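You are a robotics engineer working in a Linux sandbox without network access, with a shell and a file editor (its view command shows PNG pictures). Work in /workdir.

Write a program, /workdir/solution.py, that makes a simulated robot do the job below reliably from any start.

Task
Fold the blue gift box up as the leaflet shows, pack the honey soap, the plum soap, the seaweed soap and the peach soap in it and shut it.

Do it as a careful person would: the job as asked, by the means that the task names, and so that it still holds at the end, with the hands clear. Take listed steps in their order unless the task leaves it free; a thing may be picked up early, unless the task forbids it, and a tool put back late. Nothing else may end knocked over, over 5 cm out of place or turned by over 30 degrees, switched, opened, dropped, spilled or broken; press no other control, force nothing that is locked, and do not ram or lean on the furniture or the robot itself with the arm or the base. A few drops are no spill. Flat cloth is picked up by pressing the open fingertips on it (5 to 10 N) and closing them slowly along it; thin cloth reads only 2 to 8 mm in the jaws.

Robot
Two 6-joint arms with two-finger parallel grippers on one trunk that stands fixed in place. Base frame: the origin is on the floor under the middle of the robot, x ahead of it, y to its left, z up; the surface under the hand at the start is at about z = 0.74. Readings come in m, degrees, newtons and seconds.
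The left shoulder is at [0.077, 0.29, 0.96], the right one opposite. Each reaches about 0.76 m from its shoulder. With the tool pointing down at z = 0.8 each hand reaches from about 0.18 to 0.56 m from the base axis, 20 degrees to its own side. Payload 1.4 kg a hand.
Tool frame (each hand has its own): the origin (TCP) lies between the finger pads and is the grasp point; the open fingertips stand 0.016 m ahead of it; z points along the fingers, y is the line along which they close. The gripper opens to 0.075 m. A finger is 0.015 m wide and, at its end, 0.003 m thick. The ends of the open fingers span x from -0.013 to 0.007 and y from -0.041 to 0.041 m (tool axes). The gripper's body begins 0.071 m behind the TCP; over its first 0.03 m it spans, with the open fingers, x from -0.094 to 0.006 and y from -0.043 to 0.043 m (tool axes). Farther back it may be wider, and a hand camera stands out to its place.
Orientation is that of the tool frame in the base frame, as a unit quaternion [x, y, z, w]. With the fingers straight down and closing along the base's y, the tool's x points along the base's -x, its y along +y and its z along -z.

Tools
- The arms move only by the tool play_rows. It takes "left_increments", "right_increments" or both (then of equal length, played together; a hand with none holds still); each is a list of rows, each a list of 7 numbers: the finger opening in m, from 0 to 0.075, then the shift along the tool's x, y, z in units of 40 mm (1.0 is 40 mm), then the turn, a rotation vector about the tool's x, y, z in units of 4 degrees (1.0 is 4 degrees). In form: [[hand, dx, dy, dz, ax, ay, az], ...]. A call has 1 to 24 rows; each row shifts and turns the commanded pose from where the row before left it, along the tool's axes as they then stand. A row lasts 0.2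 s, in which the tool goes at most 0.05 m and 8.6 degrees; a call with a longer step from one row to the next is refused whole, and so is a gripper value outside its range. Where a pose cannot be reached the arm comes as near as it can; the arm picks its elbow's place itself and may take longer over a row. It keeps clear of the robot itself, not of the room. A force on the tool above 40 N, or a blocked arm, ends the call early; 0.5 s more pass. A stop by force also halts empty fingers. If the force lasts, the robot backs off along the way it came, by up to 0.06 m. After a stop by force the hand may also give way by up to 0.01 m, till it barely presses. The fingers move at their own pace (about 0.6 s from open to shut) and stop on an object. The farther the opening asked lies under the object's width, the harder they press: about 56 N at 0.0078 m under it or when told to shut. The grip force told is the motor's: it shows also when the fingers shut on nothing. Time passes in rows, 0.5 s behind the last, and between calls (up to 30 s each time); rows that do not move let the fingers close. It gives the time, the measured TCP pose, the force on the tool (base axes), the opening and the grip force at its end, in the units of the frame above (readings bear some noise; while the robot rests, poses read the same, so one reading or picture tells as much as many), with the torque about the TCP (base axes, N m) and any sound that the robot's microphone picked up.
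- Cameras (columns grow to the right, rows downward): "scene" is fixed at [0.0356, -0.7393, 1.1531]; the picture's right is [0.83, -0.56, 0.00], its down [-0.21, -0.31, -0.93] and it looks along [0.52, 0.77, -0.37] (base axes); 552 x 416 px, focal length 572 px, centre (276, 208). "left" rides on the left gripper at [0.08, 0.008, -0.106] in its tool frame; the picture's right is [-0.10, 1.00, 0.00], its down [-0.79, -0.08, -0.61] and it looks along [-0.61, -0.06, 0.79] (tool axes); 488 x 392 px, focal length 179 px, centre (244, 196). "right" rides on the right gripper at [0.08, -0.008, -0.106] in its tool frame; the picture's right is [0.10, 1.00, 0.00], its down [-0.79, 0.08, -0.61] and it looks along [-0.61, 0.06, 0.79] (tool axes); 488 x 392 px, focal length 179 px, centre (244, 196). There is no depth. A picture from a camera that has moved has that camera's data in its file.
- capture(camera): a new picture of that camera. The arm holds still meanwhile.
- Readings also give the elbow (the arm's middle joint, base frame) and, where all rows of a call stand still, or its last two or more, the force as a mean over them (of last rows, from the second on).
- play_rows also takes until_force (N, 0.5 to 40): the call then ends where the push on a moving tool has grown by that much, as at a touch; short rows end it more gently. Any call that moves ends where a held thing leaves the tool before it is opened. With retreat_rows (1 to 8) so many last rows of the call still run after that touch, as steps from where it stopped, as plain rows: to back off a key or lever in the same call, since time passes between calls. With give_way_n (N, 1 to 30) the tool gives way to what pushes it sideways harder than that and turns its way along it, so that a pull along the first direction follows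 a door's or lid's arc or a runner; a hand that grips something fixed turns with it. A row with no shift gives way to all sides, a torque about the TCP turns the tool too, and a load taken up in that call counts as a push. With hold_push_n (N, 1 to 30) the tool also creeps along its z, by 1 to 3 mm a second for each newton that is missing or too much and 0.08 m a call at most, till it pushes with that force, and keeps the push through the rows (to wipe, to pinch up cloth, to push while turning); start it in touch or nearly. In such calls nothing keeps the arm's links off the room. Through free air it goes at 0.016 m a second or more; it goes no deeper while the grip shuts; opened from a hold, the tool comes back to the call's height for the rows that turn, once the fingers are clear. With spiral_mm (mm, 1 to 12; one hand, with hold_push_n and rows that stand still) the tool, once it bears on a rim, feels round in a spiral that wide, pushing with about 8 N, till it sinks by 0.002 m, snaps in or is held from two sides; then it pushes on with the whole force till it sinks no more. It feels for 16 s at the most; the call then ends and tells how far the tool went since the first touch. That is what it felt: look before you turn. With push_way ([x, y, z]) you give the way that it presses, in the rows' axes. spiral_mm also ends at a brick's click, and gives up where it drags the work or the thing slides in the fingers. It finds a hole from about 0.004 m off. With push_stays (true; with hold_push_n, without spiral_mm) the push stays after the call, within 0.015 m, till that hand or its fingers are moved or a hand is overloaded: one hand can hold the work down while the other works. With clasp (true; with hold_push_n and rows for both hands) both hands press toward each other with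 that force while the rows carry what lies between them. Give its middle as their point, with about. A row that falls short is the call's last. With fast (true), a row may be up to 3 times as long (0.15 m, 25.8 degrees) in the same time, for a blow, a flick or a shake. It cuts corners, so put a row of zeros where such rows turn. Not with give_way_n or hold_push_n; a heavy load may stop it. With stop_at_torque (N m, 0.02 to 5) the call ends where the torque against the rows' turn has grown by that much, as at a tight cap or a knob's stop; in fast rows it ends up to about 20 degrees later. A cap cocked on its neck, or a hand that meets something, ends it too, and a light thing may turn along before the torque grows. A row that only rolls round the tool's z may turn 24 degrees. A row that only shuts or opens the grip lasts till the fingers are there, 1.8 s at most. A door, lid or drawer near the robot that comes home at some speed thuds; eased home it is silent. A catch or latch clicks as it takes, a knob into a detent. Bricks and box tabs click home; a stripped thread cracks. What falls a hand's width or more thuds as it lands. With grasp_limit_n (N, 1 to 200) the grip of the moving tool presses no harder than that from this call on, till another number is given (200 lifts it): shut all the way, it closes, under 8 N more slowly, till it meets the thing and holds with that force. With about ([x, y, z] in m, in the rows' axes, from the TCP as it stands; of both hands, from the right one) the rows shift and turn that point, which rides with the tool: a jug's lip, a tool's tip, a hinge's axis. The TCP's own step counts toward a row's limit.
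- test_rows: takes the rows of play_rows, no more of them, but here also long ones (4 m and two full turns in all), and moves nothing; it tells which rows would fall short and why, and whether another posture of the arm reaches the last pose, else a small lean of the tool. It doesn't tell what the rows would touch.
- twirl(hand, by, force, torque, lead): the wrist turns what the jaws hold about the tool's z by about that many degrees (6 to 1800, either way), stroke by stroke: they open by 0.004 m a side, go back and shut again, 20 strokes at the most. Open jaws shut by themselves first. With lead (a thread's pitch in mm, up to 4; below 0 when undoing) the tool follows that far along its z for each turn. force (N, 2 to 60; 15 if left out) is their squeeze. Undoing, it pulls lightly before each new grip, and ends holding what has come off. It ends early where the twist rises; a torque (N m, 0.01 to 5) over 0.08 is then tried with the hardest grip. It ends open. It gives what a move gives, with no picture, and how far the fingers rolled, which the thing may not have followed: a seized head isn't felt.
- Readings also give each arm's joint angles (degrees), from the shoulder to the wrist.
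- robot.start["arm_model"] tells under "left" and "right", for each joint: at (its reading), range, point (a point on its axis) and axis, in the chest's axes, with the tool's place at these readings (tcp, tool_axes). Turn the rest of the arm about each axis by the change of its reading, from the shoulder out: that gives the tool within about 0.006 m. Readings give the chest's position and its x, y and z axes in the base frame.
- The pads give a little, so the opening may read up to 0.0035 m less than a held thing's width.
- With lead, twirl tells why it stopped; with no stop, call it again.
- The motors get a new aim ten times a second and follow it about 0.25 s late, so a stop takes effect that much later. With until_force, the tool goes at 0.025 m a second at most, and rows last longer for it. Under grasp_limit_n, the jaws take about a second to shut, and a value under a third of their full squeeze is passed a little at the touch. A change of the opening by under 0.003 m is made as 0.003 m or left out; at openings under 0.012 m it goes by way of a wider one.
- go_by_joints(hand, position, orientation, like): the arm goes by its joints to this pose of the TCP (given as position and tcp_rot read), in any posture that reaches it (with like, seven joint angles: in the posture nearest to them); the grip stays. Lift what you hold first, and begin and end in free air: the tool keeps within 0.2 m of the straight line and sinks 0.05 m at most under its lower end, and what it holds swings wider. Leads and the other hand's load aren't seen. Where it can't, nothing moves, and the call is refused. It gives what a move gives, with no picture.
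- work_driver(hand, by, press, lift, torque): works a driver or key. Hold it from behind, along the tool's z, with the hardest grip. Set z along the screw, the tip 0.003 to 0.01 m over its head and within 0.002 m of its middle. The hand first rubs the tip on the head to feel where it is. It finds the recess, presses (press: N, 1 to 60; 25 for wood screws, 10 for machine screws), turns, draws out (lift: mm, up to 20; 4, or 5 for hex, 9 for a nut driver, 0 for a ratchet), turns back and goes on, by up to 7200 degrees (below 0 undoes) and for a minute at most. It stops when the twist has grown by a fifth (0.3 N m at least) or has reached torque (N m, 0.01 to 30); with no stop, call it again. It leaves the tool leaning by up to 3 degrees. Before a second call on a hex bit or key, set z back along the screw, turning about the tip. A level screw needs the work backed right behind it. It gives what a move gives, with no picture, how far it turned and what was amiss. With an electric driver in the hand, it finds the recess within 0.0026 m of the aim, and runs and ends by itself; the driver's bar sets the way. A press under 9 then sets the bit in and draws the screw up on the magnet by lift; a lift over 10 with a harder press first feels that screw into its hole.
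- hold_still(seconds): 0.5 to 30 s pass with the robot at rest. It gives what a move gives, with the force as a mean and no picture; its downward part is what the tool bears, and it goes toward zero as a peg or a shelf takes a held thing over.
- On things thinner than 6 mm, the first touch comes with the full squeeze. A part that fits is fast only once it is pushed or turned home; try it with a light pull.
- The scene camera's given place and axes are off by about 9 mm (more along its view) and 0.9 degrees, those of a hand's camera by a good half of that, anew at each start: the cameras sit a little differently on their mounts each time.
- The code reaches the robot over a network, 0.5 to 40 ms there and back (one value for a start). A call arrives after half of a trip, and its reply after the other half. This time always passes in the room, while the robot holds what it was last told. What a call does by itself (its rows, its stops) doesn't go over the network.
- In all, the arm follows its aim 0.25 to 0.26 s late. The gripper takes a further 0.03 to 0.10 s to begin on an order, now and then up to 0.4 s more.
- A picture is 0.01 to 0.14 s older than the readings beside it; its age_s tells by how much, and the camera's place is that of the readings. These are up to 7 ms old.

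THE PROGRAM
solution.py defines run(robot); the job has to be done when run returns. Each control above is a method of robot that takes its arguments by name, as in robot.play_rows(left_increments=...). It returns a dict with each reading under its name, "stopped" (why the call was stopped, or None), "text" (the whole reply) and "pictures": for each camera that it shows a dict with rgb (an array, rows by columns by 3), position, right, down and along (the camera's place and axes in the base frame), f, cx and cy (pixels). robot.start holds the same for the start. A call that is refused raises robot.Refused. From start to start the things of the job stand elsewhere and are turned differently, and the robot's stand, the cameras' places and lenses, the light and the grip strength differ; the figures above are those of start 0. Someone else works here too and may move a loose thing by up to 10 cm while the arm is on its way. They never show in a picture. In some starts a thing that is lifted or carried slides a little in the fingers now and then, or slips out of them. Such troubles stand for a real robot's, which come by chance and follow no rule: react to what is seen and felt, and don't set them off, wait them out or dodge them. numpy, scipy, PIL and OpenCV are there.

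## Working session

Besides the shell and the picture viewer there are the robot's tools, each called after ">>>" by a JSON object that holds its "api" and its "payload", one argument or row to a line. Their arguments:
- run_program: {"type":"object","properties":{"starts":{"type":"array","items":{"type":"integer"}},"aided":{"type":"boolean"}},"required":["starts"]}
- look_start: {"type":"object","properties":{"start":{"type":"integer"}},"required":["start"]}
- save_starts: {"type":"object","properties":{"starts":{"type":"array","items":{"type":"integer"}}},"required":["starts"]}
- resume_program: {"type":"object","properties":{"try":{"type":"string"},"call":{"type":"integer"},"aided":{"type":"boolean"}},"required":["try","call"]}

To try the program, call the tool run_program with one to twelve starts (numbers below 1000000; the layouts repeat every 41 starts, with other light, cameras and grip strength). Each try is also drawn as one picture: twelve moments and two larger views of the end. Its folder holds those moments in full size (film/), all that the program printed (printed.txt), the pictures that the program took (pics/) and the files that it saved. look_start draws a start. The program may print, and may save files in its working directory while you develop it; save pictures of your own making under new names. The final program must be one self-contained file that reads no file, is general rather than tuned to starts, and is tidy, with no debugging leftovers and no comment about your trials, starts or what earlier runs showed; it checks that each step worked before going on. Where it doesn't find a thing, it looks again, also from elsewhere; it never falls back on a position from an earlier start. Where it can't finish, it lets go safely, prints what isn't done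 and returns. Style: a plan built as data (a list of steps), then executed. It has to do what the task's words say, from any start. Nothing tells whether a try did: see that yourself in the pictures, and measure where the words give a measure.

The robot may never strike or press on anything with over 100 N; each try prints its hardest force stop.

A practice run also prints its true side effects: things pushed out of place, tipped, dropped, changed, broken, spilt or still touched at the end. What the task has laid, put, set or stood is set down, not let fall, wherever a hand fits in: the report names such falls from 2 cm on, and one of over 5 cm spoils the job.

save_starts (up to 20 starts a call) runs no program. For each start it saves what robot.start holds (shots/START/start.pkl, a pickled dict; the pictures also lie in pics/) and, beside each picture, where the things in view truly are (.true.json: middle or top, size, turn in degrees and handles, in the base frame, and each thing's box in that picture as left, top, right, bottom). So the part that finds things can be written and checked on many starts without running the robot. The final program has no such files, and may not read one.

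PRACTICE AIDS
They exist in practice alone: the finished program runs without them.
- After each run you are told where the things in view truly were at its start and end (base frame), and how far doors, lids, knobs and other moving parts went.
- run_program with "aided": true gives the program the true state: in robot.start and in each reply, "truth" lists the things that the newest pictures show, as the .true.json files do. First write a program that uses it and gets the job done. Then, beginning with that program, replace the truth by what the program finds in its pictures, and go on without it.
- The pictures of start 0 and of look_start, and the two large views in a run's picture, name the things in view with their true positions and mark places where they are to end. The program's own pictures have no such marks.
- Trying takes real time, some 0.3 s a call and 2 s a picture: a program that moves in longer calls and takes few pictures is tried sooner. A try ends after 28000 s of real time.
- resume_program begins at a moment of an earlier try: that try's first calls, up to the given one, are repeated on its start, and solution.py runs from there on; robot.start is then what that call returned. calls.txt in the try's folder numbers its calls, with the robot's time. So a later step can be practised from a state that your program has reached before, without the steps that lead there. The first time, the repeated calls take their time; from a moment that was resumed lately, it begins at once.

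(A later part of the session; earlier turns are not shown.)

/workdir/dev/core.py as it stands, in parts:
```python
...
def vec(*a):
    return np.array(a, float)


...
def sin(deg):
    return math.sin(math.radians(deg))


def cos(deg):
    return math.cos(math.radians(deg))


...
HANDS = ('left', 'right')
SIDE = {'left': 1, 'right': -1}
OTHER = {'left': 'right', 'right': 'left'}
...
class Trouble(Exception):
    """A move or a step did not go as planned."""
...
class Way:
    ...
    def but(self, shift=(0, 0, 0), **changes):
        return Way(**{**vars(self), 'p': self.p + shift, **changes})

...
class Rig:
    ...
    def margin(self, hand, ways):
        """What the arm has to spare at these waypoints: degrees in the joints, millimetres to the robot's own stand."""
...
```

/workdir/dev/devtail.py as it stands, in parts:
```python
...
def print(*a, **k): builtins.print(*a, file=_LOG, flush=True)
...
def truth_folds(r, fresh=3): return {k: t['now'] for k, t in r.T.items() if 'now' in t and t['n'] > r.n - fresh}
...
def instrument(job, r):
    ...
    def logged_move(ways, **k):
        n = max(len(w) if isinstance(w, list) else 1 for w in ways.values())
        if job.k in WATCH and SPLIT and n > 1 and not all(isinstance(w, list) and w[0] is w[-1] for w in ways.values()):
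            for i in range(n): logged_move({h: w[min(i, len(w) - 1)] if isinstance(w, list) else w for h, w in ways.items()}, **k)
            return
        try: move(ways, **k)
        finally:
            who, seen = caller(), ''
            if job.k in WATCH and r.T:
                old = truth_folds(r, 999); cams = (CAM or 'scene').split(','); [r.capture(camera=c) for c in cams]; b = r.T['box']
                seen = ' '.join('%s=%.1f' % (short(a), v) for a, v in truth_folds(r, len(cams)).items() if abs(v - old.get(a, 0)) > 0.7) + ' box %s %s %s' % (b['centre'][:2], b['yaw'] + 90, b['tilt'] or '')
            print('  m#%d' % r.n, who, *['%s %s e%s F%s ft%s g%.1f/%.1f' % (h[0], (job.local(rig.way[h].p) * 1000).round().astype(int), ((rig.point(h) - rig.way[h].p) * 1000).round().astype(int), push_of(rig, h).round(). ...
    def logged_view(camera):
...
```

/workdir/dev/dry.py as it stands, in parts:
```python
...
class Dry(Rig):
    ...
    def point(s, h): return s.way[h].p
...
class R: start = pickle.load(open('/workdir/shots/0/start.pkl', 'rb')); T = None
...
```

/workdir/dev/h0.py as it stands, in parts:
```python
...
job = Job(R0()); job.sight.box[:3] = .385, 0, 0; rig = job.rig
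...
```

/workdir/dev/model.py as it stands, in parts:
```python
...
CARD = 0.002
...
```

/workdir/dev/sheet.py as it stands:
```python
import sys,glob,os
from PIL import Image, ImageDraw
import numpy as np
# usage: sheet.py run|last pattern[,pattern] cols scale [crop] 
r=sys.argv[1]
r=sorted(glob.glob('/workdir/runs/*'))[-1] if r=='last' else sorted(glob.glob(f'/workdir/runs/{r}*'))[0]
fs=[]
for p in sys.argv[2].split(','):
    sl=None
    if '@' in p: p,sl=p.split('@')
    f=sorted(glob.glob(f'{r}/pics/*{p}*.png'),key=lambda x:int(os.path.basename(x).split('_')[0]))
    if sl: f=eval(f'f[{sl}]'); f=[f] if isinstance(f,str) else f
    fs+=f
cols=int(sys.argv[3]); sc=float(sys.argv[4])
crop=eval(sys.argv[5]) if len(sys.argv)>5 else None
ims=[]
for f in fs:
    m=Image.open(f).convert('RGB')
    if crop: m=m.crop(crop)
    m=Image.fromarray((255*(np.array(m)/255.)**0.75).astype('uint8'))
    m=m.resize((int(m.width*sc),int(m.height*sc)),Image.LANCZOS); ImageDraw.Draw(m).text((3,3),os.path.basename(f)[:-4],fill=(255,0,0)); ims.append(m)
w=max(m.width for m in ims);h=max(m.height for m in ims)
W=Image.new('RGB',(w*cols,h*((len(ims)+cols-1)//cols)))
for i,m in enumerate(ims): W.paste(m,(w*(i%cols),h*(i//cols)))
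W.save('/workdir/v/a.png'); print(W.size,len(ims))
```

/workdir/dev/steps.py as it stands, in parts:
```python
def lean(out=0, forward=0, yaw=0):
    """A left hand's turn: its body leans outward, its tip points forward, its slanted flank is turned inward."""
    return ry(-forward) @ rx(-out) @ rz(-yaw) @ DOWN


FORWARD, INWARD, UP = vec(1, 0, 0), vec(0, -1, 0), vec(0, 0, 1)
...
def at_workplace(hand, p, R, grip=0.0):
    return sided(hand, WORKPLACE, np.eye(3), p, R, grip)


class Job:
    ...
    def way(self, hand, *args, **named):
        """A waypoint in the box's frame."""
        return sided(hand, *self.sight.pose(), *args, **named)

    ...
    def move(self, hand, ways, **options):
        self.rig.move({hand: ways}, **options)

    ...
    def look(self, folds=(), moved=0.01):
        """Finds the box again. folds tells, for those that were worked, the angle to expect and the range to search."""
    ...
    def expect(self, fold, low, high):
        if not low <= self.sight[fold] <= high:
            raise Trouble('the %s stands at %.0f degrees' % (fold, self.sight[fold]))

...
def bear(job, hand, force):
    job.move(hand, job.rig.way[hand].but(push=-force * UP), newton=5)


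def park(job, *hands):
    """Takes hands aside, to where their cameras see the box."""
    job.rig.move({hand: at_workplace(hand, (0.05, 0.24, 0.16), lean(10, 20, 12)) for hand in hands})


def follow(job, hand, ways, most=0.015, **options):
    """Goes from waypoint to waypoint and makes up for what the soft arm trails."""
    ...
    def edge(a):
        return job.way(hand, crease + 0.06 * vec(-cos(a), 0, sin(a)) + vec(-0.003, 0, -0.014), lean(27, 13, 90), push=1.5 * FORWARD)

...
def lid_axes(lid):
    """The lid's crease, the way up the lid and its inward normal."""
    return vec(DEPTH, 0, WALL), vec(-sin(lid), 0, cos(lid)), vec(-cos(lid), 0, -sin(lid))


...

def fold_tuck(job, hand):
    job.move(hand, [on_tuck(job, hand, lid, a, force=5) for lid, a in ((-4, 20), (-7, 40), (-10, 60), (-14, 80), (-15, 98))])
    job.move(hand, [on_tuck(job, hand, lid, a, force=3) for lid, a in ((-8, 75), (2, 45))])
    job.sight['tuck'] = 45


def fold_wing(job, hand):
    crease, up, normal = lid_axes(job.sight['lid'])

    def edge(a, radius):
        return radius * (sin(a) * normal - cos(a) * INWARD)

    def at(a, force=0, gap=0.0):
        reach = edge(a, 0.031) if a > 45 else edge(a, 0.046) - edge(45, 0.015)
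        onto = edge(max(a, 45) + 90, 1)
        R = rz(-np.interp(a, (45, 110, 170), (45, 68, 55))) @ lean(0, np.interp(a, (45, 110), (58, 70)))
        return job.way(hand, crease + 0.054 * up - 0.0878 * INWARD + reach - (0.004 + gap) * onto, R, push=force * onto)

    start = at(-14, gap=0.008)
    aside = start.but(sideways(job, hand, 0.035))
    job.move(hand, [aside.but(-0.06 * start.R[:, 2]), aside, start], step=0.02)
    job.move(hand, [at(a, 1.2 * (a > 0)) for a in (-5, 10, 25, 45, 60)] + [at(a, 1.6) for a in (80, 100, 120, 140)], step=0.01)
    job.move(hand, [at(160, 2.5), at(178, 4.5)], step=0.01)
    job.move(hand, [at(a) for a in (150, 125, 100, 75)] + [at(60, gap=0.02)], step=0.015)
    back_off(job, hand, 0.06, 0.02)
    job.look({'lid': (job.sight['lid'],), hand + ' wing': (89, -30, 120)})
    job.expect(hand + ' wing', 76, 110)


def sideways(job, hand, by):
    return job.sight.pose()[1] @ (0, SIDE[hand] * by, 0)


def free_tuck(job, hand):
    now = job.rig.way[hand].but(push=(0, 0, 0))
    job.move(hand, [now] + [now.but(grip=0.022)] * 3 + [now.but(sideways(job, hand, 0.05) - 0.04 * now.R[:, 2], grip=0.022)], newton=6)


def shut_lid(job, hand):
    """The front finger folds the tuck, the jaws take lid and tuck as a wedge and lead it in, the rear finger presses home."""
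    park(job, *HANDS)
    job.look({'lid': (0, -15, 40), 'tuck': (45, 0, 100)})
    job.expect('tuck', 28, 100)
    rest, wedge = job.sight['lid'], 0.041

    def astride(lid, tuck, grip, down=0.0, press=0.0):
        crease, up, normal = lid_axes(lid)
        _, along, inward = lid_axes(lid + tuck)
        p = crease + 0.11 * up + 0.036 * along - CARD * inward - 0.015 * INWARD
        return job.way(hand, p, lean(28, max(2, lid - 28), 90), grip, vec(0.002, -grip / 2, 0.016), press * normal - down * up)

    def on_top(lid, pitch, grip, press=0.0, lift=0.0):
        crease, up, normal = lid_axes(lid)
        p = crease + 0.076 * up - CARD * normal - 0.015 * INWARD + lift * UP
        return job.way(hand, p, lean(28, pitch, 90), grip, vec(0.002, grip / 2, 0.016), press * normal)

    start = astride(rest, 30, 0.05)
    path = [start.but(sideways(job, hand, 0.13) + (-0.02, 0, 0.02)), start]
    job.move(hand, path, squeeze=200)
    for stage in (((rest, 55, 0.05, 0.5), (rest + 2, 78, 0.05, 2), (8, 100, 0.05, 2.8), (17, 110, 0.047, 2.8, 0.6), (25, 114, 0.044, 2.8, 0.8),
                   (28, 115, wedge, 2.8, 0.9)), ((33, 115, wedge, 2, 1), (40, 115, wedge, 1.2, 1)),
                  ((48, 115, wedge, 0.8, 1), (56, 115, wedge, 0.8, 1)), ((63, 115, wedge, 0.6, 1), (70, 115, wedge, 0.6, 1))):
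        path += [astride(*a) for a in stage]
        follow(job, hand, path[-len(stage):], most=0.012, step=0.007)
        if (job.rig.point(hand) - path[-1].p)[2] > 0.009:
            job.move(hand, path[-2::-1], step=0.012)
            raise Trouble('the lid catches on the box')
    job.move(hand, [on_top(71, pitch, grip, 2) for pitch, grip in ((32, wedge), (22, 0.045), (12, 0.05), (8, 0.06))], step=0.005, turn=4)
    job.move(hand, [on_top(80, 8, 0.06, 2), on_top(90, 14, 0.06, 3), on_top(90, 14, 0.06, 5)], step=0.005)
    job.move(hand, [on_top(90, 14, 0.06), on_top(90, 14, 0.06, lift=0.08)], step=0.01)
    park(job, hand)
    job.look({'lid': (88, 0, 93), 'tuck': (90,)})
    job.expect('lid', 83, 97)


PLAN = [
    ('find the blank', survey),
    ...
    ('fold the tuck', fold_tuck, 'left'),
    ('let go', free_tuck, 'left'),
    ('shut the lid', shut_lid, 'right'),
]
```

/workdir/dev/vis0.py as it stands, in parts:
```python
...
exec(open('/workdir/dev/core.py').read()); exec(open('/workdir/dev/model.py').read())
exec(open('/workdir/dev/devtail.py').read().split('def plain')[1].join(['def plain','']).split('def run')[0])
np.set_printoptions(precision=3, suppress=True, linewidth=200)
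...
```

```bash
cd /workdir && cat > /tmp/a.py <<'E'
exec(open('/workdir/dev/h0.py').read())
def on_tuck(job, hand, lid, tuck, grip=0.0, back=0.0, force=0):
    crease, up, _ = lid_axes(lid)
    along = lid_axes(lid + tuck)[1]
    z, x = cos(TT) * INWARD - sin(TT) * along, -sin(TT) * INWARD - cos(TT) * along
    p = crease + 0.11 * up + 0.017 * along - 0.066 * INWARD + back * -INWARD
    return job.way(hand, p, np.array([x, np.cross(z, x), z]).T, grip, push=-force * up)
for TT in (10,18,25):
 for x in (.37,.39,.405):
  for yaw in (-4,0,4):
    job.sight.box[:3]=x,0,yaw
    print(TT,x,yaw,[round(rig.margin('left',[on_tuck(job,'left',0,30),on_tuck(job,'left',l,t,0,b)])) for l,t,b in ((-9,0,.08),(-9,0,.04),(-9,0,0),(-3,0,0),(-3,40,0),(-5,85,0),(-5,85,.08),(-5,95,0),(-5,95,.08),(-5,105,0))])
E
python /tmp/a.py
```

```text
10 0.37 -4 [-37, 8, 9, 9, 13, 7, 1, -23, -6, -73]
10 0.37 0 [9, 8, 10, 11, 16, 3, 5, -38, -29, -87]
10 0.37 4 [8, 9, 13, 14, 20, -6, 5, -56, -54, -106]
10 0.39 -4 [-55, 8, 8, 9, 12, 10, 1, -7, -2, -55]
10 0.39 0 [6, 8, 10, 11, 16, 6, 5, -20, -18, -66]
10 0.39 4 [8, 9, 12, 14, 20, 2, 8, -36, -38, -81]
10 0.405 -4 [-73, 8, 8, 9, 12, 12, 1, 1, 1, -42]
10 0.405 0 [4, 8, 10, 11, 15, 8, 5, -8, -9, -52]
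10 0.405 4 [8, 9, 12, 13, 19, 5, 9, -22, -27, -65]
18 0.37 -4 [3, 16, 16, 17, 22, 6, 11, -45, -40, -119]
18 0.37 0 [16, 16, 17, 19, 25, 2, 8, -63, -63, -139]
18 0.37 4 [16, 17, 19, 21, 29, -7, 1, -82, -92, -164]
18 0.39 -4 [-4, 16, 16, 17, 21, 9, 11, -26, -24, -94]
18 0.39 0 [13, 16, 17, 18, 25, 5, 11, -42, -44, -110]
18 0.39 4 [16, 17, 19, 20, 29, 2, 4, -58, -69, -130]
18 0.405 -4 [-20, 14, 16, 17, 21, 11, 11, -13, -13, -77]
18 0.405 0 [11, 16, 17, 18, 24, 8, 13, -27, -31, -91]
18 0.405 4 [16, 16, 19, 20, 28, 4, 6, -42, -53, -108]
25 0.37 -4 [7, 21, 23, 24, 30, 4, 10, -66, -66, -163]
25 0.37 0 [18, 23, 24, 25, 34, 1, 4, -84, -93, -189]
25 0.37 4 [23, 23, 25, 27, 34, -8, -9, -104, -128, -217]
25 0.39 -4 [3, 16, 23, 24, 30, 8, 13, -44, -45, -131]
25 0.39 0 [15, 23, 24, 25, 33, 5, 7, -60, -69, -151]
25 0.39 4 [23, 23, 25, 27, 37, 2, 2, -77, -98, -174]
25 0.405 -4 [-4, 13, 23, 24, 29, 10, 15, -29, -32, -110]
25 0.405 0 [12, 23, 24, 25, 33, 7, 9, -44, -53, -127]
25 0.405 4 [23, 23, 25, 27, 37, 4, 4, -59, -78, -147]
```

```bash
cd /workdir && python - <<'E'
p='dev/steps.py'; s=open(p).read()
i=s.index("def fold_tuck"); j=s.index("def fold_wing")
s=s[:i]+s[j:]
i=s.index("def free_tuck"); j=s.index("PLAN = [")
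s=s[:i]+'''def free_tuck(job, hand):
    now = job.rig.way[hand].but(push=(0, 0, 0))
    job.move(hand, [now] + [now.but(grip=0.016)] * 3 + [now.but(sideways(job, hand, 0.05) - 0.03 * now.R[:, 2], grip=0.016)], newton=6)
    park(job, hand)


def fold_tuck(job, hand):
    """Rolls the tuck over as far as the wrist goes."""
    park(job, OTHER[hand])
    most = max((a for a in range(64, 91, 2) if job.rig.margin(hand, [on_tuck(job, hand, -3, b) for b in (40, a)]) > 2), default=64)
    job.move(hand, [on_tuck(job, hand, -3, a, force=5) for a in np.linspace(20, most, 4)] + [on_tuck(job, hand, -3, most, force=2)])
    job.look({'lid': (-3,), 'tuck': (most,)}, moved=0.005)


WEDGE = 0.041


def astride(job, hand, lid, tuck=115, grip=WEDGE, down=0.0, press=0.0):
    """The front finger on the tuck, the rear finger behind the lid."""
    crease, up, normal = lid_axes(lid)
    _, along, inward = lid_axes(lid + tuck)
    p = crease + 0.11 * up + 0.037 * along - CARD * inward - 0.015 * INWARD
    return job.way(hand, p, lean(28, max(2, lid - 28), 90), grip, vec(0.002, -grip / 2, 0.016), press * normal - down * up)


def take_tuck(job, hand):
    lid, tuck = job.sight['lid'], job.sight['tuck']
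    start = astride(job, hand, lid, tuck, 0.055)
    job.move(hand, [start.but(sideways(job, hand, 0.13) + 0.045 * UP), start.but(0.025 * UP)], squeeze=200)
    follow(job, hand, [start.but(0.012 * UP), astride(job, hand, lid, tuck, 0.055, 2.4)], step=0.005)


def wedge_lid(job, hand):
    """Folds the tuck on, till the jaws hold lid and tuck as a wedge."""
    follow(job, hand, [astride(job, hand, *a) for a in ((-1, 93, 0.049, 2.6), (1, 104, 0.045, 2.8), (6, 112, WEDGE, 2.8), (14, 115, WEDGE, 2.8),
                                                        (22, 115, WEDGE, 2.8, 0.5), (28, 115, WEDGE, 2.8, 0.9), (33, 115, WEDGE, 2, 1),
                                                        (40, 115, WEDGE, 1.2, 1))], most=0.012, step=0.007)
    job.look({'lid': (40,), 'tuck': (112, 80, 135)}, moved=0.005)


def shut_lid(job, hand):
    """Leads the wedge into the box, lets it out of the jaws and presses the lid home with the rear finger."""
    def on_top(lid, pitch, grip, press=0.0, lift=0.0):
        crease, up, normal = lid_axes(lid)
        p = crease + 0.076 * up - CARD * normal - 0.015 * INWARD + lift * UP
        return job.way(hand, p, lean(28, pitch, 90), grip, vec(0.002, grip / 2, 0.016), press * normal)

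    for stage in ((48, 56), (63, 70)):
        ways = [astride(job, hand, lid, down=0.7, press=1) for lid in stage]
        follow(job, hand, ways, most=0.012, step=0.007)
        if (job.rig.point(hand) - ways[-1].p)[2] > 0.009:
            raise Trouble('the lid catches on the box')
    job.move(hand, [on_top(71, pitch, grip, 2) for pitch, grip in ((32, WEDGE), (22, 0.045), (12, 0.05), (8, 0.06))], step=0.005, turn=4)
    job.move(hand, [on_top(80, 8, 0.06, 2), on_top(90, 14, 0.06, 3), on_top(90, 14, 0.06, 5)], step=0.005)
    job.move(hand, [on_top(90, 14, 0.06), on_top(90, 14, 0.06, lift=0.08)], step=0.01)
    park(job, hand)
    job.look({'lid': (88, 0, 93), 'tuck': (90, 30, 100)})
    job.expect('lid', 83, 97)


'''+s[j:]
s=s.replace('''    ('let go', free_tuck, 'left'),
    ('shut the lid', shut_lid, 'right'),''','''    ('take the tuck over', take_tuck, 'right'),
    ('let go', free_tuck, 'left'),
    ('wedge', wedge_lid, 'right'),
    ('shut the lid', shut_lid, 'right'),''')
s=s.replace('''    job.rig.move({hand: at_workplace(hand, (0.05, 0.24, 0.16), lean(10, 20, 12)) for hand in hands})''',
'''    ways = {hand: at_workplace(hand, (0.05, 0.24, 0.16), lean(10, 20, 12)) for hand in hands}
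    job.rig.move({hand: [way.but(grip=job.rig.way[hand].grip), way] for hand, way in ways.items()})''')
open(p,'w').write(s)
E
python dev/dry.py 40 46 x=.39; python dev/mk.py 087_start6 41 087_start16 41 087_start3 41 watch=42-45 cam=left,right,scene help=0
```

```text
40 fold the right wing
41 fold the tuck
    fold_tuck 1411 {'l J4': 2}
42 take the tuck over
43 let go
    free_tuck 1403 {'l J4': 0, 'l IK': -1}
44 wedge
45 shut the lid
resume 087_start6 call 481
resume 087_start16 call 431
resume 087_start3 call 488
```

```bash
cd /workdir && python - <<'E'
p='dev/steps.py'; s=open(p).read()
s=s.replace("now.but(sideways(job, hand, 0.05) - 0.03 * now.R[:, 2], grip=0.016)","now.but(sideways(job, hand, 0.08), grip=0.016)")
s=s.replace("job.rig.margin(hand, [on_tuck(job, hand, -3, b) for b in (40, a)]) > 2), default=64)","job.rig.margin(hand, rolled(a)) > 2), default=64)")
s=s.replace('''    park(job, OTHER[hand])
    most = max''','''    def rolled(a):
        return [on_tuck(job, hand, -3, angle, back=back) for angle, back in ((40, 0), (a, 0), (a, 0.08))]

    park(job, OTHER[hand])
    most = max''')
open(p,'w').write(s)
E
python dev/dry.py 36 46 x=.39;python dev/dry.py 36 46 x=.375 yaw=4 q=1; python dev/mk.py 087_start6 41 087_start16 41 087_start3 41 watch=42-45 cam=left,right,scene help=0
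```

```text
36 hold the tuck
37 fold the left wing
38 let go
39 hold the tuck
40 fold the right wing
41 fold the tuck
    fold_tuck 1414 {'l J4': 6}
42 take the tuck over
43 let go
    free_tuck 1403 {'l J4': 5}
44 wedge
45 shut the lid
    fold_tuck 1414 {'l J4': 5}
    free_tuck 1403 {'l J4': 4}
resume 087_start6 call 481
resume 087_start16 call 431
resume 087_start3 call 488
```

>>> {"api": "resume_program", "payload": {
  "try": "087_start16",
  "call": 431,
  "aided": true
}}

```text
start 16: the program ran to its end; ended at 687 s after 71 calls; force stops 0; side effects: gift box lid is still touched; gift box flap is still touched; picture: runs/090_start16/film.png
truly, at the start (base frame, m): blue gift box middle [0.451, 0.089, 0.75], turned -151.0 degrees; honey soap middle [0.463, 0.41, 0.758], turned -83.0 degrees; blue gift box inside top [0.453, 0.085, 0.751], turned -151.0 degrees; plum soap middle [0.284, -0.217, 0.758], turned -68.0 degrees; seaweed soap middle [0.337, 0.308, 0.758], turned -139.0 degrees; peach soap middle [0.448, -0.31, 0.758], turned 106.0 degrees; blue gift box right inner wall middle [0.284, -0.002, 0.75], turned to -0.0 degrees (shut 90.0, open 0.0); blue gift box right wall top middle [0.312, 0.013, 0.75], turned to -0.0 degrees (shut 90.0, open 0.0); blue gift box right outer wall middle [0.34, 0.029, 0.75], turned to 0.0 degrees (shut 90.0, open 0.0); blue gift box front wall middle [0.41, 0.164, 0.75], turned to 0.0 degrees (shut 90.0, open 0.0); blue gift box right front ear middle [0.307, 0.107, 0.75], turned to -0.0 degrees (shut 90.0, open 0.0); blue gift box right back ear middle [0.388, -0.042, 0.75], turned to 0.0 degrees (shut 90.0, open 0.0); blue gift box right lid wing middle [0.437, -0.115, 0.75],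 turned to 0.0 degrees (shut 90.0, open 0.0); blue gift box left front ear middle [0.514, 0.22, 0.75], turned to -0.0 degrees (shut 90.0, open 0.0); blue gift box back wall middle [0.492, 0.013, 0.75], turned to -0.0 degrees (shut 90.0, open 0.0); gift box work board middle [0.478, 0.04, 0.744], turned -90.0 degrees
truly, at the end (base frame, m): blue gift box middle [0.379, 0.008, 0.753], turned -89.0 degrees; honey soap middle [0.377, 0.067, 0.763], turned -179.0 degrees; blue gift box inside top [0.383, 0.008, 0.754], turned -89.0 degrees; plum soap middle [0.382, -0.054, 0.763], turned 1.0 degrees; seaweed soap middle [0.375, 0.029, 0.762], turned -178.0 degrees; peach soap middle [0.377, -0.015, 0.762], turned 179.0 degrees; blue gift box tuck flap middle [0.369, 0.008, 0.883], turned to 136.5 degrees (shut 90.0, open 0.0); blue gift box lid middle [0.403, 0.008, 0.862], turned to 26.8 degrees (shut 90.0, open 0.0); blue gift box right lid wing middle [0.384, -0.08, 0.852], turned to 89.3 degrees (shut 90.0, open 0.0); blue gift box right wall top middle [0.378, -0.086, 0.813], turned to 89.2 degrees (shut 90.0, open 0.0); blue gift box front wall middle [0.321, 0.007, 0.78], turned to 89.5 degrees (shut 90.0, open 0.0); blue gift box left lid wing middle [0.381, 0.098, 0.852], turned to 82.1 degrees (shut 90.0, open 0.0); blue gift box right inner wall middle [0.379, -0.083, 0.783], turned to 90.1 degrees (shut 90.0, open 0.0); blue gift box right outer wall middle [0.379, -0.088, 0.783], turned to 89.6 degrees (shut 90.0, open 0.0); blue gift box right front ear middle [0.348, -0.086, 0.78], turned to 89.5 degrees (shut 90.0, open 0.0); blue gift box left wall top middle [0.375, 0.101, 0.812], turned to 96.9 degrees (shut 90.0, open 0.0)
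truly, parts that move: blue gift box right inner wall turns from 90 (shut) to 0 (open) degrees: -0 at the start, -0 to 90.1 on the way, 90.1 at the end; blue gift box right wall top turns from 90 (shut) to 0 (open) degrees: -0 at the start, -0 to 89.3 on the way, 89.2 at the end; blue gift box right outer wall turns from 90 (shut) to 0 (open) degrees: 0 at the start, 0 to 89.6 on the way, 89.6 at the end; blue gift box front wall turns from 90 (shut) to 0 (open) degrees: 0 at the start, 0 to 89.5 on the way, 89.5 at the end; blue gift box right front ear turns from 90 (shut) to 0 (open) degrees: -0 at the start, -0 to 89.5 on the way, 89.5 at the end; blue gift box right back ear turns from 90 (shut) to 0 (open) degrees: 0 at the start, 0 to 89.5 on the way, 89.5 at the end; blue gift box right lid wing turns from 90 (shut) to 0 (open) degrees: 0 at the start, 0 to 89.3 on the way, 89.3 at the end; blue gift box left front ear turns from 90 (shut) to 0 (open) degrees: -0 at the start, -0 to -0 on the way, -0 at the end
```

```bash
cd /workdir && dev/L 090 41 46
```

```text
== 090_start16
STEP 41 fold the tuck #431
  m#432 park:975 r [  45 -244  160] e[-2  1  0] F[0 0 0] ft[-2  1  1] g0.0/30.3 
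  m#433 fold_tuck:1414 l [ 45  66 173] e[1 0 2] F[ 0  0 -2] ft[2 1 0] g1.0/52.8 
  L#436 t661 fold_tuck:1415 (384 3 0.0) [ 3.9 -4.7 -1. ] q0.81/604 L=-3 T=88 !T 88/82
STEP 42 take the tuck over #436
  m#440 take_tuck:1432 r [ 25 -15 200] e[-4 -1  1] F[0 0 0] ft[-6 -3 -3] g55.4/0.1  box [0.38, 0.008] 1.0 
  m#444 follow:982 r [ 25 -15 187] e[-2  0  5] F[ 0  0 -1] ft[0 0 1] g55.4/0.0  box [0.38, 0.008] 1.0 
  m#448 follow:982 r [ 26 -15 171] e[-3  0 12] F[ 1  2 -7] ft[-1  0  7] g55.4/0.0  box [0.38, 0.008] 1.0 
STEP 43 let go #448
  m#452 free_tuck:1403 l [ 46 146 173] e[1 0 0] F[0 0 0] ft[ 0 -1  2] g16.0/0.1  box [0.38, 0.008] 1.0 
  m#456 park:975 l [ 51 237 160] e[-1  1  1] F[ 0  0 -1] ft[0 0 0] g0.6/0.1  box [0.38, 0.008] 1.0 
STEP 44 wedge #456
  m#460 follow:982 r [ 21 -15 171] e[-1  0 -4] F[ 0  0 -1] ft[2 2 2] g49.3/0.4  box [0.38, 0.008] 1.0 
  m#464 follow:982 r [ 19 -15 165] e[-3  0 -3] F[ 0 -1 -2] ft[2 1 2] g45.4/0.1  box [0.38, 0.008] 1.0 
  m#468 follow:982 r [ 13 -15 156] e[-1  0 -2] F[ 1  0 -2] ft[1 2 3] g41.6/0.0  box [0.38, 0.008] 1.0 
  m#472 follow:982 r [  1 -15 147] e[ 4  0 -2] F[ 0  0 -2] ft[1 1 2] g40.6/1.0  box [0.38, 0.008] 1.0 
  m#476 follow:982 r [-15 -15 138] e[7 1 0] F[-1  0 -2] ft[3 2 3] g41.0/1.3  box [0.38, 0.008] 1.0 
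  m#480 follow:982 r [-26 -15 129] e[12  1  3] F[-1  0 -3] ft[3 1 3] g41.0/0.7  box [0.38, 0.008] 1.0 
  m#484 follow:982 r [-36 -16 120] e[20  2  7] F[-2  0 -3] ft[7 3 4] g41.0/2.0  box [0.38, 0.008] 1.0 
  m#488 follow:982 r [-43 -16 108] e[25  4 14] F[-3  1 -3] ft[8 2 3] g41.3/2.0  box [0.379, 0.008] 1.0 
  L#491 t683 wedge_lid:1441 (381 2 0.0) [ 1.6 -6.5 -1. ] q0.66/574 L=20 T=128 !lw 92/77
STEP 45 shut the lid #491
  m#495 follow:982 r [-38 -15  99] e[23  5 16] F[-3  1 -3] ft[4 0 4] g41.3/2.1  box [0.379, 0.008] 1.0 
  m#499 follow:982 r [-53 -17  79] e[32 10 31] F[-2  2 -6] ft[5 1 6] g41.6/4.2 lt=96.9 box [0.379, 0.008] 1.0 3
FAILED Trouble('the lid catches on the box') []
  END ri=90 rt=89 ro=90 F=90 rfe=90 rw=89 L=27 T=136 lt=97 lw=82 [[0.379, 0.008, 0.753], -89.0, 3]
```

```bash
cd /workdir && python - <<'E'
p='dev/devtail.py'; s=open(p).read()
s=s.replace("old = truth_folds(r, 999); cams","old = rec.get('old', {}); cams").replace("b['tilt'] or '')\n            print('  m#","b['tilt'] or ''); rec['old'] = {**old, **{a: v for a, v in truth_folds(r, len(cams)).items() if abs(v - old.get(a, 0)) > 0.7}}\n            print('  m#")
open(p,'w').write(s)
E
cat dev/hist.py; ls runs/090_start16/pics | head -12; python dev/sheet.py 090 "scene@1:13" 4 1.5 "(180,90,420,340)"
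```

```text
"""hist.py run first_call fold,fold: truth and estimate of folds at each look"""
import sys,glob,pickle,numpy as np
src=''.join(open('/workdir/dev/%s.py'%p).read() for p in ('core','model','vision')); exec(src)
def unplain(o):
    if isinstance(o, dict): return {k: unplain(v) for k, v in o.items()}
    if isinstance(o, tuple): return np.array(o[1]) if o[0]=='arr' else [unplain(v) for v in o[1]] if o[0]!='Way' else None
    return o
for d in sorted(glob.glob('/workdir/runs/%s*'%sys.argv[1])):
    rec=unplain(pickle.load(open(d+'/looks.pkl','rb'))); print(d[14:])
    for l in rec['looks']:
        if l['n']>=int(sys.argv[2]): print(l['n'],l['who'],*['%s %.0f/%s'%(f,l['after'][3+FOLDS.index(f)],l['truth'].get(f)) for f in sys.argv[3].split(',')])
481_scene.json
481_scene.png
484_left.json
484_left.png
485_right.json
485_right.png
486_scene.json
486_scene.png
488_left.json
488_left.png
489_right.json
489_right.png
(1440, 1125) 12
```

View /workdir/v/a.png

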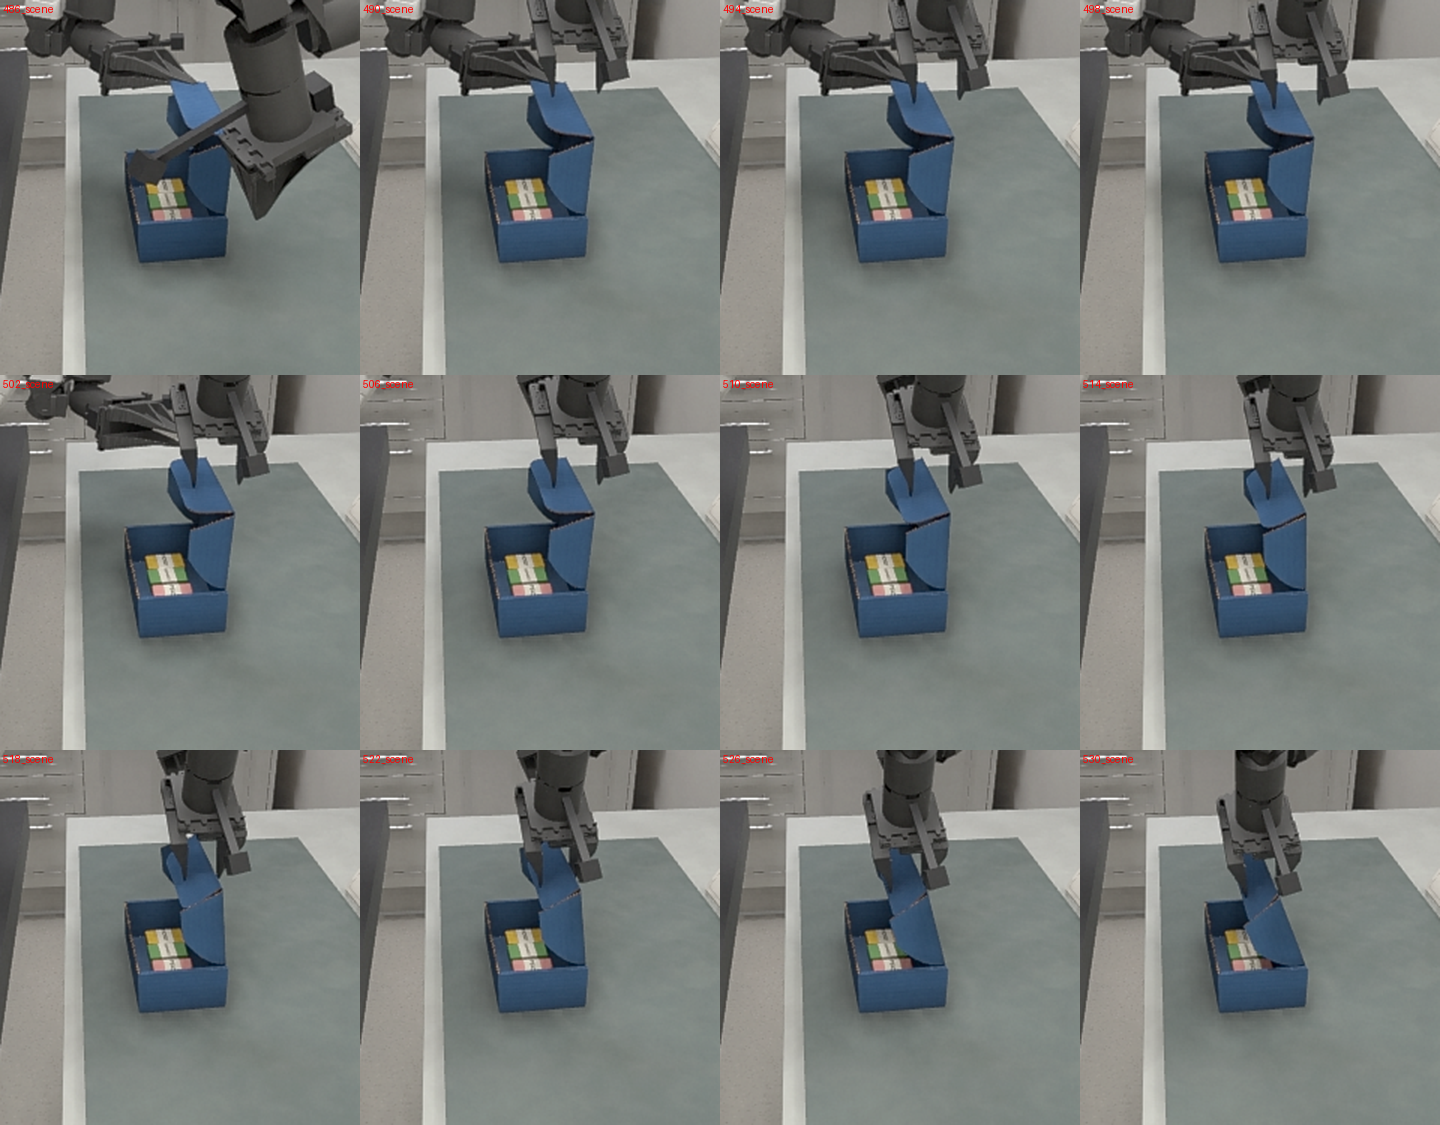

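```bash
cd /workdir && python dev/hist.py 090 0 "left wing,right wing,lid,tuck"; python dev/hist.py 089 0 "left wing,right wing,lid,tuck"; ls runs/090_start16/pics | grep true | head -3; python dev/sheet.py 090 "right@0:4,left@3:7" 4 0.75
```

```text
090_start16
436 fold_tuck:1415 left wing 93/88.5 right wing 85/89.3 lid -3/-2.9 tuck 88/82.1
491 wedge_lid:1441 left wing 92/77.1 right wing 85/89.3 lid 20/22.5 tuck 128/131.0
089_start16
439 shut_lid:1414 left wing 93/88.5 right wing 86/89.3 lid -9/None tuck 48/None
476 shut_lid:1444 left wing 92/88.5 right wing 86/89.3 lid 53/52.6 tuck 87/38.7
(1464, 588) 8
```

View /workdir/v/a.png

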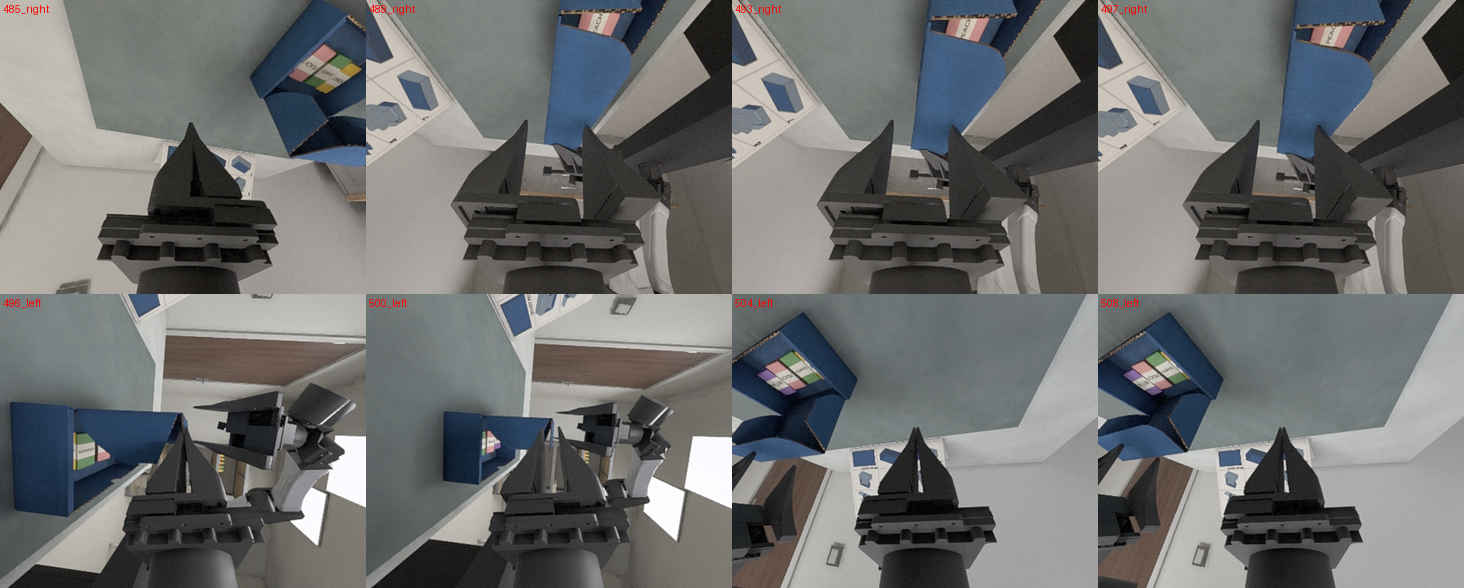

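```bash
cd /workdir && python dev/mk.py 087_start6 41 087_start16 41 087_start3 41 watch=42-45 cam=left,right,scene split=1 stop=45 help=0
```

```text
resume 087_start6 call 481
resume 087_start16 call 431
resume 087_start3 call 488
```

>>> {"api": "resume_program", "payload": {
  "try": "087_start16",
  "call": 431,
  "aided": true
}}

```text
start 16: the program ran to its end; ended at 687 s after 84 calls; force stops 0; side effects: gift box lid is still touched; gift box flap is still touched; picture: runs/091_start16/film.png
truly, at the start (base frame, m): blue gift box middle [0.451, 0.089, 0.75], turned -151.0 degrees; honey soap middle [0.463, 0.41, 0.758], turned -83.0 degrees; blue gift box inside top [0.453, 0.085, 0.751], turned -151.0 degrees; plum soap middle [0.284, -0.217, 0.758], turned -68.0 degrees; seaweed soap middle [0.337, 0.308, 0.758], turned -139.0 degrees; peach soap middle [0.448, -0.31, 0.758], turned 106.0 degrees; blue gift box right inner wall middle [0.284, -0.002, 0.75], turned to -0.0 degrees (shut 90.0, open 0.0); blue gift box right wall top middle [0.312, 0.013, 0.75], turned to -0.0 degrees (shut 90.0, open 0.0); blue gift box right outer wall middle [0.34, 0.029, 0.75], turned to 0.0 degrees (shut 90.0, open 0.0); blue gift box front wall middle [0.41, 0.164, 0.75], turned to 0.0 degrees (shut 90.0, open 0.0); blue gift box right front ear middle [0.307, 0.107, 0.75], turned to -0.0 degrees (shut 90.0, open 0.0); blue gift box right back ear middle [0.388, -0.042, 0.75], turned to 0.0 degrees (shut 90.0, open 0.0); blue gift box right lid wing middle [0.437, -0.115, 0.75], turned to 0.0 degrees (shut 90.0, open 0.0); blue gift box left front ear middle [0.514, 0.22, 0.75], turned to -0.0 degrees (shut 90.0, open 0.0);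 blue gift box back wall middle [0.492, 0.013, 0.75], turned to -0.0 degrees (shut 90.0, open 0.0); gift box work board middle [0.478, 0.04, 0.744], turned -90.0 degrees
truly, at the end (base frame, m): blue gift box middle [0.377, 0.009, 0.75], turned -89.0 degrees; honey soap middle [0.376, 0.067, 0.76], turned -179.0 degrees; blue gift box inside top [0.381, 0.009, 0.751], turned -89.0 degrees; plum soap middle [0.381, -0.053, 0.76], turned 1.0 degrees; seaweed soap middle [0.374, 0.03, 0.76], turned -178.0 degrees; peach soap middle [0.376, -0.014, 0.76], turned 179.0 degrees; blue gift box tuck flap middle [0.377, 0.009, 0.887], turned to 130.8 degrees (shut 90.0, open 0.0); blue gift box lid middle [0.411, 0.009, 0.861], turned to 21.6 degrees (shut 90.0, open 0.0); blue gift box right lid wing middle [0.391, -0.079, 0.853], turned to 89.3 degrees (shut 90.0, open 0.0); blue gift box right wall top middle [0.379, -0.085, 0.81], turned to 89.2 degrees (shut 90.0, open 0.0); blue gift box left lid wing middle [0.388, 0.102, 0.853], turned to 75.6 degrees (shut 90.0, open 0.0); blue gift box back wall middle [0.433, 0.01, 0.78], turned to 91.3 degrees (shut 90.0, open 0.0); blue gift box front wall middle [0.321, 0.008, 0.78], turned to 89.5 degrees (shut 90.0, open 0.0); blue gift box right inner wall middle [0.379, -0.082, 0.781], turned to 90.1 degrees (shut 90.0, open 0.0); blue gift box right outer wall middle [0.379, -0.087, 0.78], turned to 89.6 degrees (shut 90.0, open 0.0); blue gift box left wall top middle [0.376, 0.102, 0.81], turned to 86.0 degrees (shut 90.0, open 0.0)
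truly, parts that move: blue gift box right inner wall turns from 90 (shut) to 0 (open) degrees: -0 at the start, -0 to 90.1 on the way, 90.1 at the end; blue gift box right wall top turns from 90 (shut) to 0 (open) degrees: -0 at the start, -0 to 89.3 on the way, 89.2 at the end; blue gift box right outer wall turns from 90 (shut) to 0 (open) degrees: 0 at the start, 0 to 89.6 on the way, 89.6 at the end; blue gift box front wall turns from 90 (shut) to 0 (open) degrees: 0 at the start, 0 to 89.5 on the way, 89.5 at the end; blue gift box right front ear turns from 90 (shut) to 0 (open) degrees: -0 at the start, -0 to -0 on the way, -0 at the end; blue gift box right back ear turns from 90 (shut) to 0 (open) degrees: 0 at the start, 0 to 0 on the way, 0 at the end; blue gift box right lid wing turns from 90 (shut) to 0 (open) degrees: 0 at the start, 0 to 89.3 on the way, 89.3 at the end; blue gift box left front ear turns from 90 (shut) to 0 (open) degrees: -0 at the start, -0 to -0 on the way, -0 at the end
```

```bash
cd /workdir && dev/L 091 42 46 | cut -c1-150
```

```text
== 091_start16
STEP 42 take the tuck over #436
  m#440 take_tuck:1432 r [  25 -145  220] e[-1 -3  2] F[ 0  1 -1] ft[-4 -2 -2] g55.4/0.1 rt=89.2 F=89.5 rw=89.3 B=90.8 L=-2.8 T=82.1 lo=89.6 lt=85.9 l
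  m#444 take_tuck:1432 r [ 25 -15 200] e[-4  1  3] F[ 0  0 -1] ft[-7 -5 -3] g55.4/0.0  box [0.38, 0.008] 1.0 
  m#448 follow:982 r [ 25 -15 187] e[-1  2  5] F[ 0  0 -1] ft[0 0 0] g55.4/0.1 ri=90.1 box [0.38, 0.008] 1.0 
  m#452 follow:982 r [ 25 -17 171] e[-1  2 13] F[ 1  1 -6] ft[4 2 8] g55.4/0.3  box [0.38, 0.008] 1.0 
STEP 43 let go #452
  m#456 free_tuck:1403 l [ 46  66 173] e[1 1 2] F[0 0 0] ft[ 2 -1  2] g1.0/53.3  box [0.38, 0.008] 1.0 
  m#460 free_tuck:1403 l [ 46  66 173] e[1 0 2] F[0 0 0] ft[1 0 0] g16.0/0.0 ro=89.6 T=83.8 box [0.38, 0.008] 1.0 
  m#464 free_tuck:1403 l [ 46  66 173] e[1 0 2] F[0 0 0] ft[1 0 0] g16.0/0.0  box [0.38, 0.008] 1.0 
  m#468 free_tuck:1403 l [ 46  66 173] e[1 0 2] F[0 0 0] ft[1 0 0] g16.0/0.2  box [0.38, 0.008] 1.0 
  m#472 free_tuck:1403 l [ 46 146 173] e[-1  2  0] F[ 2 -2  0] ft[ 2 -1 -1] g16.0/0.0 T=84.9 lw=68.9 box [0.38, 0.008] 1.0 
  m#476 park:975 l [ 51 237 160] e[-2  2  2] F[ 0  0 -1] ft[-4  0 -3] g16.0/0.0 T=85.8 box [0.38, 0.008] 1.0 
  m#480 park:975 l [ 51 237 160] e[-1  2  2] F[ 0  0 -1] ft[0 0 1] g0.6/0.2  box [0.38, 0.008] 1.0 
STEP 44 wedge #480
  m#484 follow:982 r [ 21 -15 171] e[-2  1 -3] F[ 0 -1 -2] ft[4 3 3] g49.6/0.2 L=0.2 T=106.7 box [0.38, 0.008] 1.0 
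  m#488 follow:982 r [ 19 -16 164] e[-1  1 -2] F[ 0 -1 -2] ft[2 1 3] g45.4/0.3 L=1.9 T=115.1 box [0.38, 0.008] 1.0 
  m#492 follow:982 r [ 12 -16 156] e[-1  2 -1] F[ 1  0 -2] ft[2 2 2] g41.6/0.0 L=6.6 T=120.6 box [0.38, 0.008] 1.0 
  m#496 follow:982 r [  1 -17 146] e[ 4 -2 -3] F[ 0  0 -1] ft[-4 -2  0] g41.0/0.4 T=127.0 box [0.38, 0.008] 1.0 
  m#500 follow:982 r [-14 -14 139] e[ 8 -1 -2] F[-1  0 -2] ft[3 2 3] g41.0/0.7 L=13.0 box [0.38, 0.008] 1.0 
  m#504 follow:982 r [-26 -14 131] e[13 -2  1] F[-1  0 -3] ft[-2 -2  1] g41.0/1.8 L=18.5 T=125.6 box [0.38, 0.008] 1.0 
  m#508 follow:982 r [-37 -14 122] e[21  0  7] F[-2  1 -3] ft[6 1 4] g41.3/1.3 L=20.3 T=127.4 lw=71.9 box [0.38, 0.008] 1.0 
  m#512 follow:982 r [-44 -15 108] e[24  3 14] F[-2  1 -4] ft[3 1 4] g41.3/2.8 L=21.6 T=130.8 lw=75.3 box [0.377, 0.009] 1.0 
  L#515 t687 wedge_lid:1441 (378 3 0.0) [ 1.4 -6.3 -1. ] q0.67/570 L=19 T=128 !lw 92/76
DONE 45 t687
```

```bash
cd /workdir && python - <<'E'
p='dev/steps.py'; s=open(p).read()
i=s.index("def free_tuck"); j=s.index("def fold_tuck")
s=s[:i]+'''def off_tuck(job, hand, way):
    """The way off the tuck: the outer finger opens, so that the inner one passes clear of the wing's edge."""
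    way = way.but(0.004 * SIDE[hand] * way.R[:, 1], push=(0, 0, 0), grip=0.014)
    return [way] * 3 + [way.but(sideways(job, hand, by) - 0.035 * way.R[:, 2]) for by in (0, 0.05)]


def free_tuck(job, hand):
    bear(job, hand, 0)
    job.move(hand, off_tuck(job, hand, job.rig.way[hand]), step=0.015)
    park(job, hand)


'''+s[j:]
s=s.replace("return [on_tuck(job, hand, -3, angle, back=back) for angle, back in ((40, 0), (a, 0), (a, 0.08))]","return [on_tuck(job, hand, -3, 40)] + off_tuck(job, hand, on_tuck(job, hand, -3, a))")
s=s.replace("grip, vec(0.002, -grip / 2, 0.016), press * normal - down * up)","grip, vec(0.007, -grip / 2, 0.018), press * normal - down * up)")
s=s.replace('''    job.look({'lid': (-3,), 'tuck': (most,)}, moved=0.005)
''','''    job.look({'lid': (-3,), 'tuck': (most,)}, moved=0.005)
    job.expect('tuck', most - 15, most + 15)
    job.sight['tuck'] = most
''')
open(p,'w').write(s)
E
cat > /tmp/a.py <<'E'
exec(open('/workdir/dev/h0.py').read())
for h in HANDS: print(h, SIDE[h]*on_tuck(job,h,0,0).R[:,1])
for x in (.37,.385,.40):
  for yaw in (-4,0,4):
    job.sight.box[:3]=x,0,yaw; hand='left'
    print(x,yaw,max((a for a in range(50, 91, 2) if job.rig.margin(hand, [on_tuck(job, hand, -3, 40)] + off_tuck(job, hand, on_tuck(job, hand, -3, a))) > 2), default=0))
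E
python /tmp/a.py
```

```text
left [1. 0. 0.]
right [ 1. -0. -0.]
0.37 -4 82
0.37 0 82
0.37 4 80
0.385 -4 84
0.385 0 82
0.385 4 80
0.4 -4 84
0.4 0 84
0.4 4 82
```

```bash
cd /workdir && sed -i 's/ ft%s g%.1f/ g%.1f/; s/np.round(rig.last\[h + ._ft_force.\]).astype(int), //' dev/devtail.py && python dev/mk.py 087_start6 41 087_start16 41 087_start3 41 watch=43-45 cam=left,right help=0
```

```text
resume 087_start6 call 481
resume 087_start16 call 431
resume 087_start3 call 488
```

>>> {"api": "resume_program", "payload": {
  "try": "087_start16",
  "call": 431,
  "aided": true
}}

```text
start 16: the program ran to its end; ended at 700 s after 71 calls; force stops 0; side effects: none; picture: runs/092_start16/film.png
truly, at the start (base frame, m): blue gift box middle [0.451, 0.089, 0.75], turned -151.0 degrees; honey soap middle [0.463, 0.41, 0.758], turned -83.0 degrees; blue gift box inside top [0.453, 0.085, 0.751], turned -151.0 degrees; plum soap middle [0.284, -0.217, 0.758], turned -68.0 degrees; seaweed soap middle [0.337, 0.308, 0.758], turned -139.0 degrees; peach soap middle [0.448, -0.31, 0.758], turned 106.0 degrees; blue gift box right inner wall middle [0.284, -0.002, 0.75], turned to -0.0 degrees (shut 90.0, open 0.0); blue gift box right wall top middle [0.312, 0.013, 0.75], turned to -0.0 degrees (shut 90.0, open 0.0); blue gift box right outer wall middle [0.34, 0.029, 0.75], turned to 0.0 degrees (shut 90.0, open 0.0); blue gift box front wall middle [0.41, 0.164, 0.75], turned to 0.0 degrees (shut 90.0, open 0.0); blue gift box right front ear middle [0.307, 0.107, 0.75], turned to -0.0 degrees (shut 90.0, open 0.0); blue gift box right back ear middle [0.388, -0.042, 0.75], turned to 0.0 degrees (shut 90.0, open 0.0); blue gift box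 right lid wing middle [0.437, -0.115, 0.75], turned to 0.0 degrees (shut 90.0, open 0.0); blue gift box left front ear middle [0.514, 0.22, 0.75], turned to -0.0 degrees (shut 90.0, open 0.0); blue gift box back wall middle [0.492, 0.013, 0.75], turned to -0.0 degrees (shut 90.0, open 0.0); gift box work board middle [0.478, 0.04, 0.744], turned -90.0 degrees
truly, at the end (base frame, m): blue gift box right wall top middle [0.381, -0.088, 0.81], turned to 89.2 degrees (shut 90.0, open 0.0); blue gift box left wall top middle [0.376, 0.1, 0.81], turned to 85.9 degrees (shut 90.0, open 0.0); blue gift box right outer wall middle [0.381, -0.09, 0.78], turned to 89.6 degrees (shut 90.0, open 0.0); blue gift box right lid wing middle [0.38, -0.082, 0.785], turned to 89.3 degrees (shut 90.0, open 0.0); blue gift box right inner wall middle [0.381, -0.085, 0.781], turned to 90.1 degrees (shut 90.0, open 0.0); blue gift box left outer wall middle [0.376, 0.102, 0.78], turned to 89.6 degrees (shut 90.0, open 0.0); blue gift box left lid wing middle [0.376, 0.094, 0.785], turned to 89.0 degrees (shut 90.0, open 0.0); blue gift box left inner wall middle [0.376, 0.097, 0.781], turned to 93.4 degrees (shut 90.0, open 0.0); blue gift box lid middle [0.379, 0.006, 0.808], turned to 91.1 degrees (shut 90.0, open 0.0); gift box work board middle [0.478, 0.04, 0.744], turned -90.0 degrees; blue gift box tuck flap middle [0.324, 0.005, 0.779], turned to 88.5 degrees (shut 90.0, open 0.0); blue gift box front wall middle [0.322, 0.005, 0.78], turned to 89.3 degrees (shut 90.0, open 0.0)
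truly, parts that move: blue gift box right inner wall turns from 90 (shut) to 0 (open) degrees: -0 at the start, -0 to 90.1 on the way, 90.1 at the end; blue gift box right wall top turns from 90 (shut) to 0 (open) degrees: -0 at the start, -0 to 89.3 on the way, 89.2 at the end; blue gift box right outer wall turns from 90 (shut) to 0 (open) degrees: 0 at the start, 0 to 89.6 on the way, 89.6 at the end; blue gift box front wall turns from 90 (shut) to 0 (open) degrees: 0 at the start, 0 to 89.5 on the way, 89.3 at the end; blue gift box right front ear turns from 90 (shut) to 0 (open) degrees: -0 at the start, -0 to 89.5 on the way, 89.5 at the end; blue gift box right back ear turns from 90 (shut) to 0 (open) degrees: 0 at the start, 0 to 0 on the way, 0 at the end; blue gift box right lid wing turns from 90 (shut) to 0 (open) degrees: 0 at the start, 0 to 89.3 on the way, 89.3 at the end; blue gift box left front ear turns from 90 (shut) to 0 (open) degrees: -0 at the start, -0 to -0 on the way, -0 at the end
```

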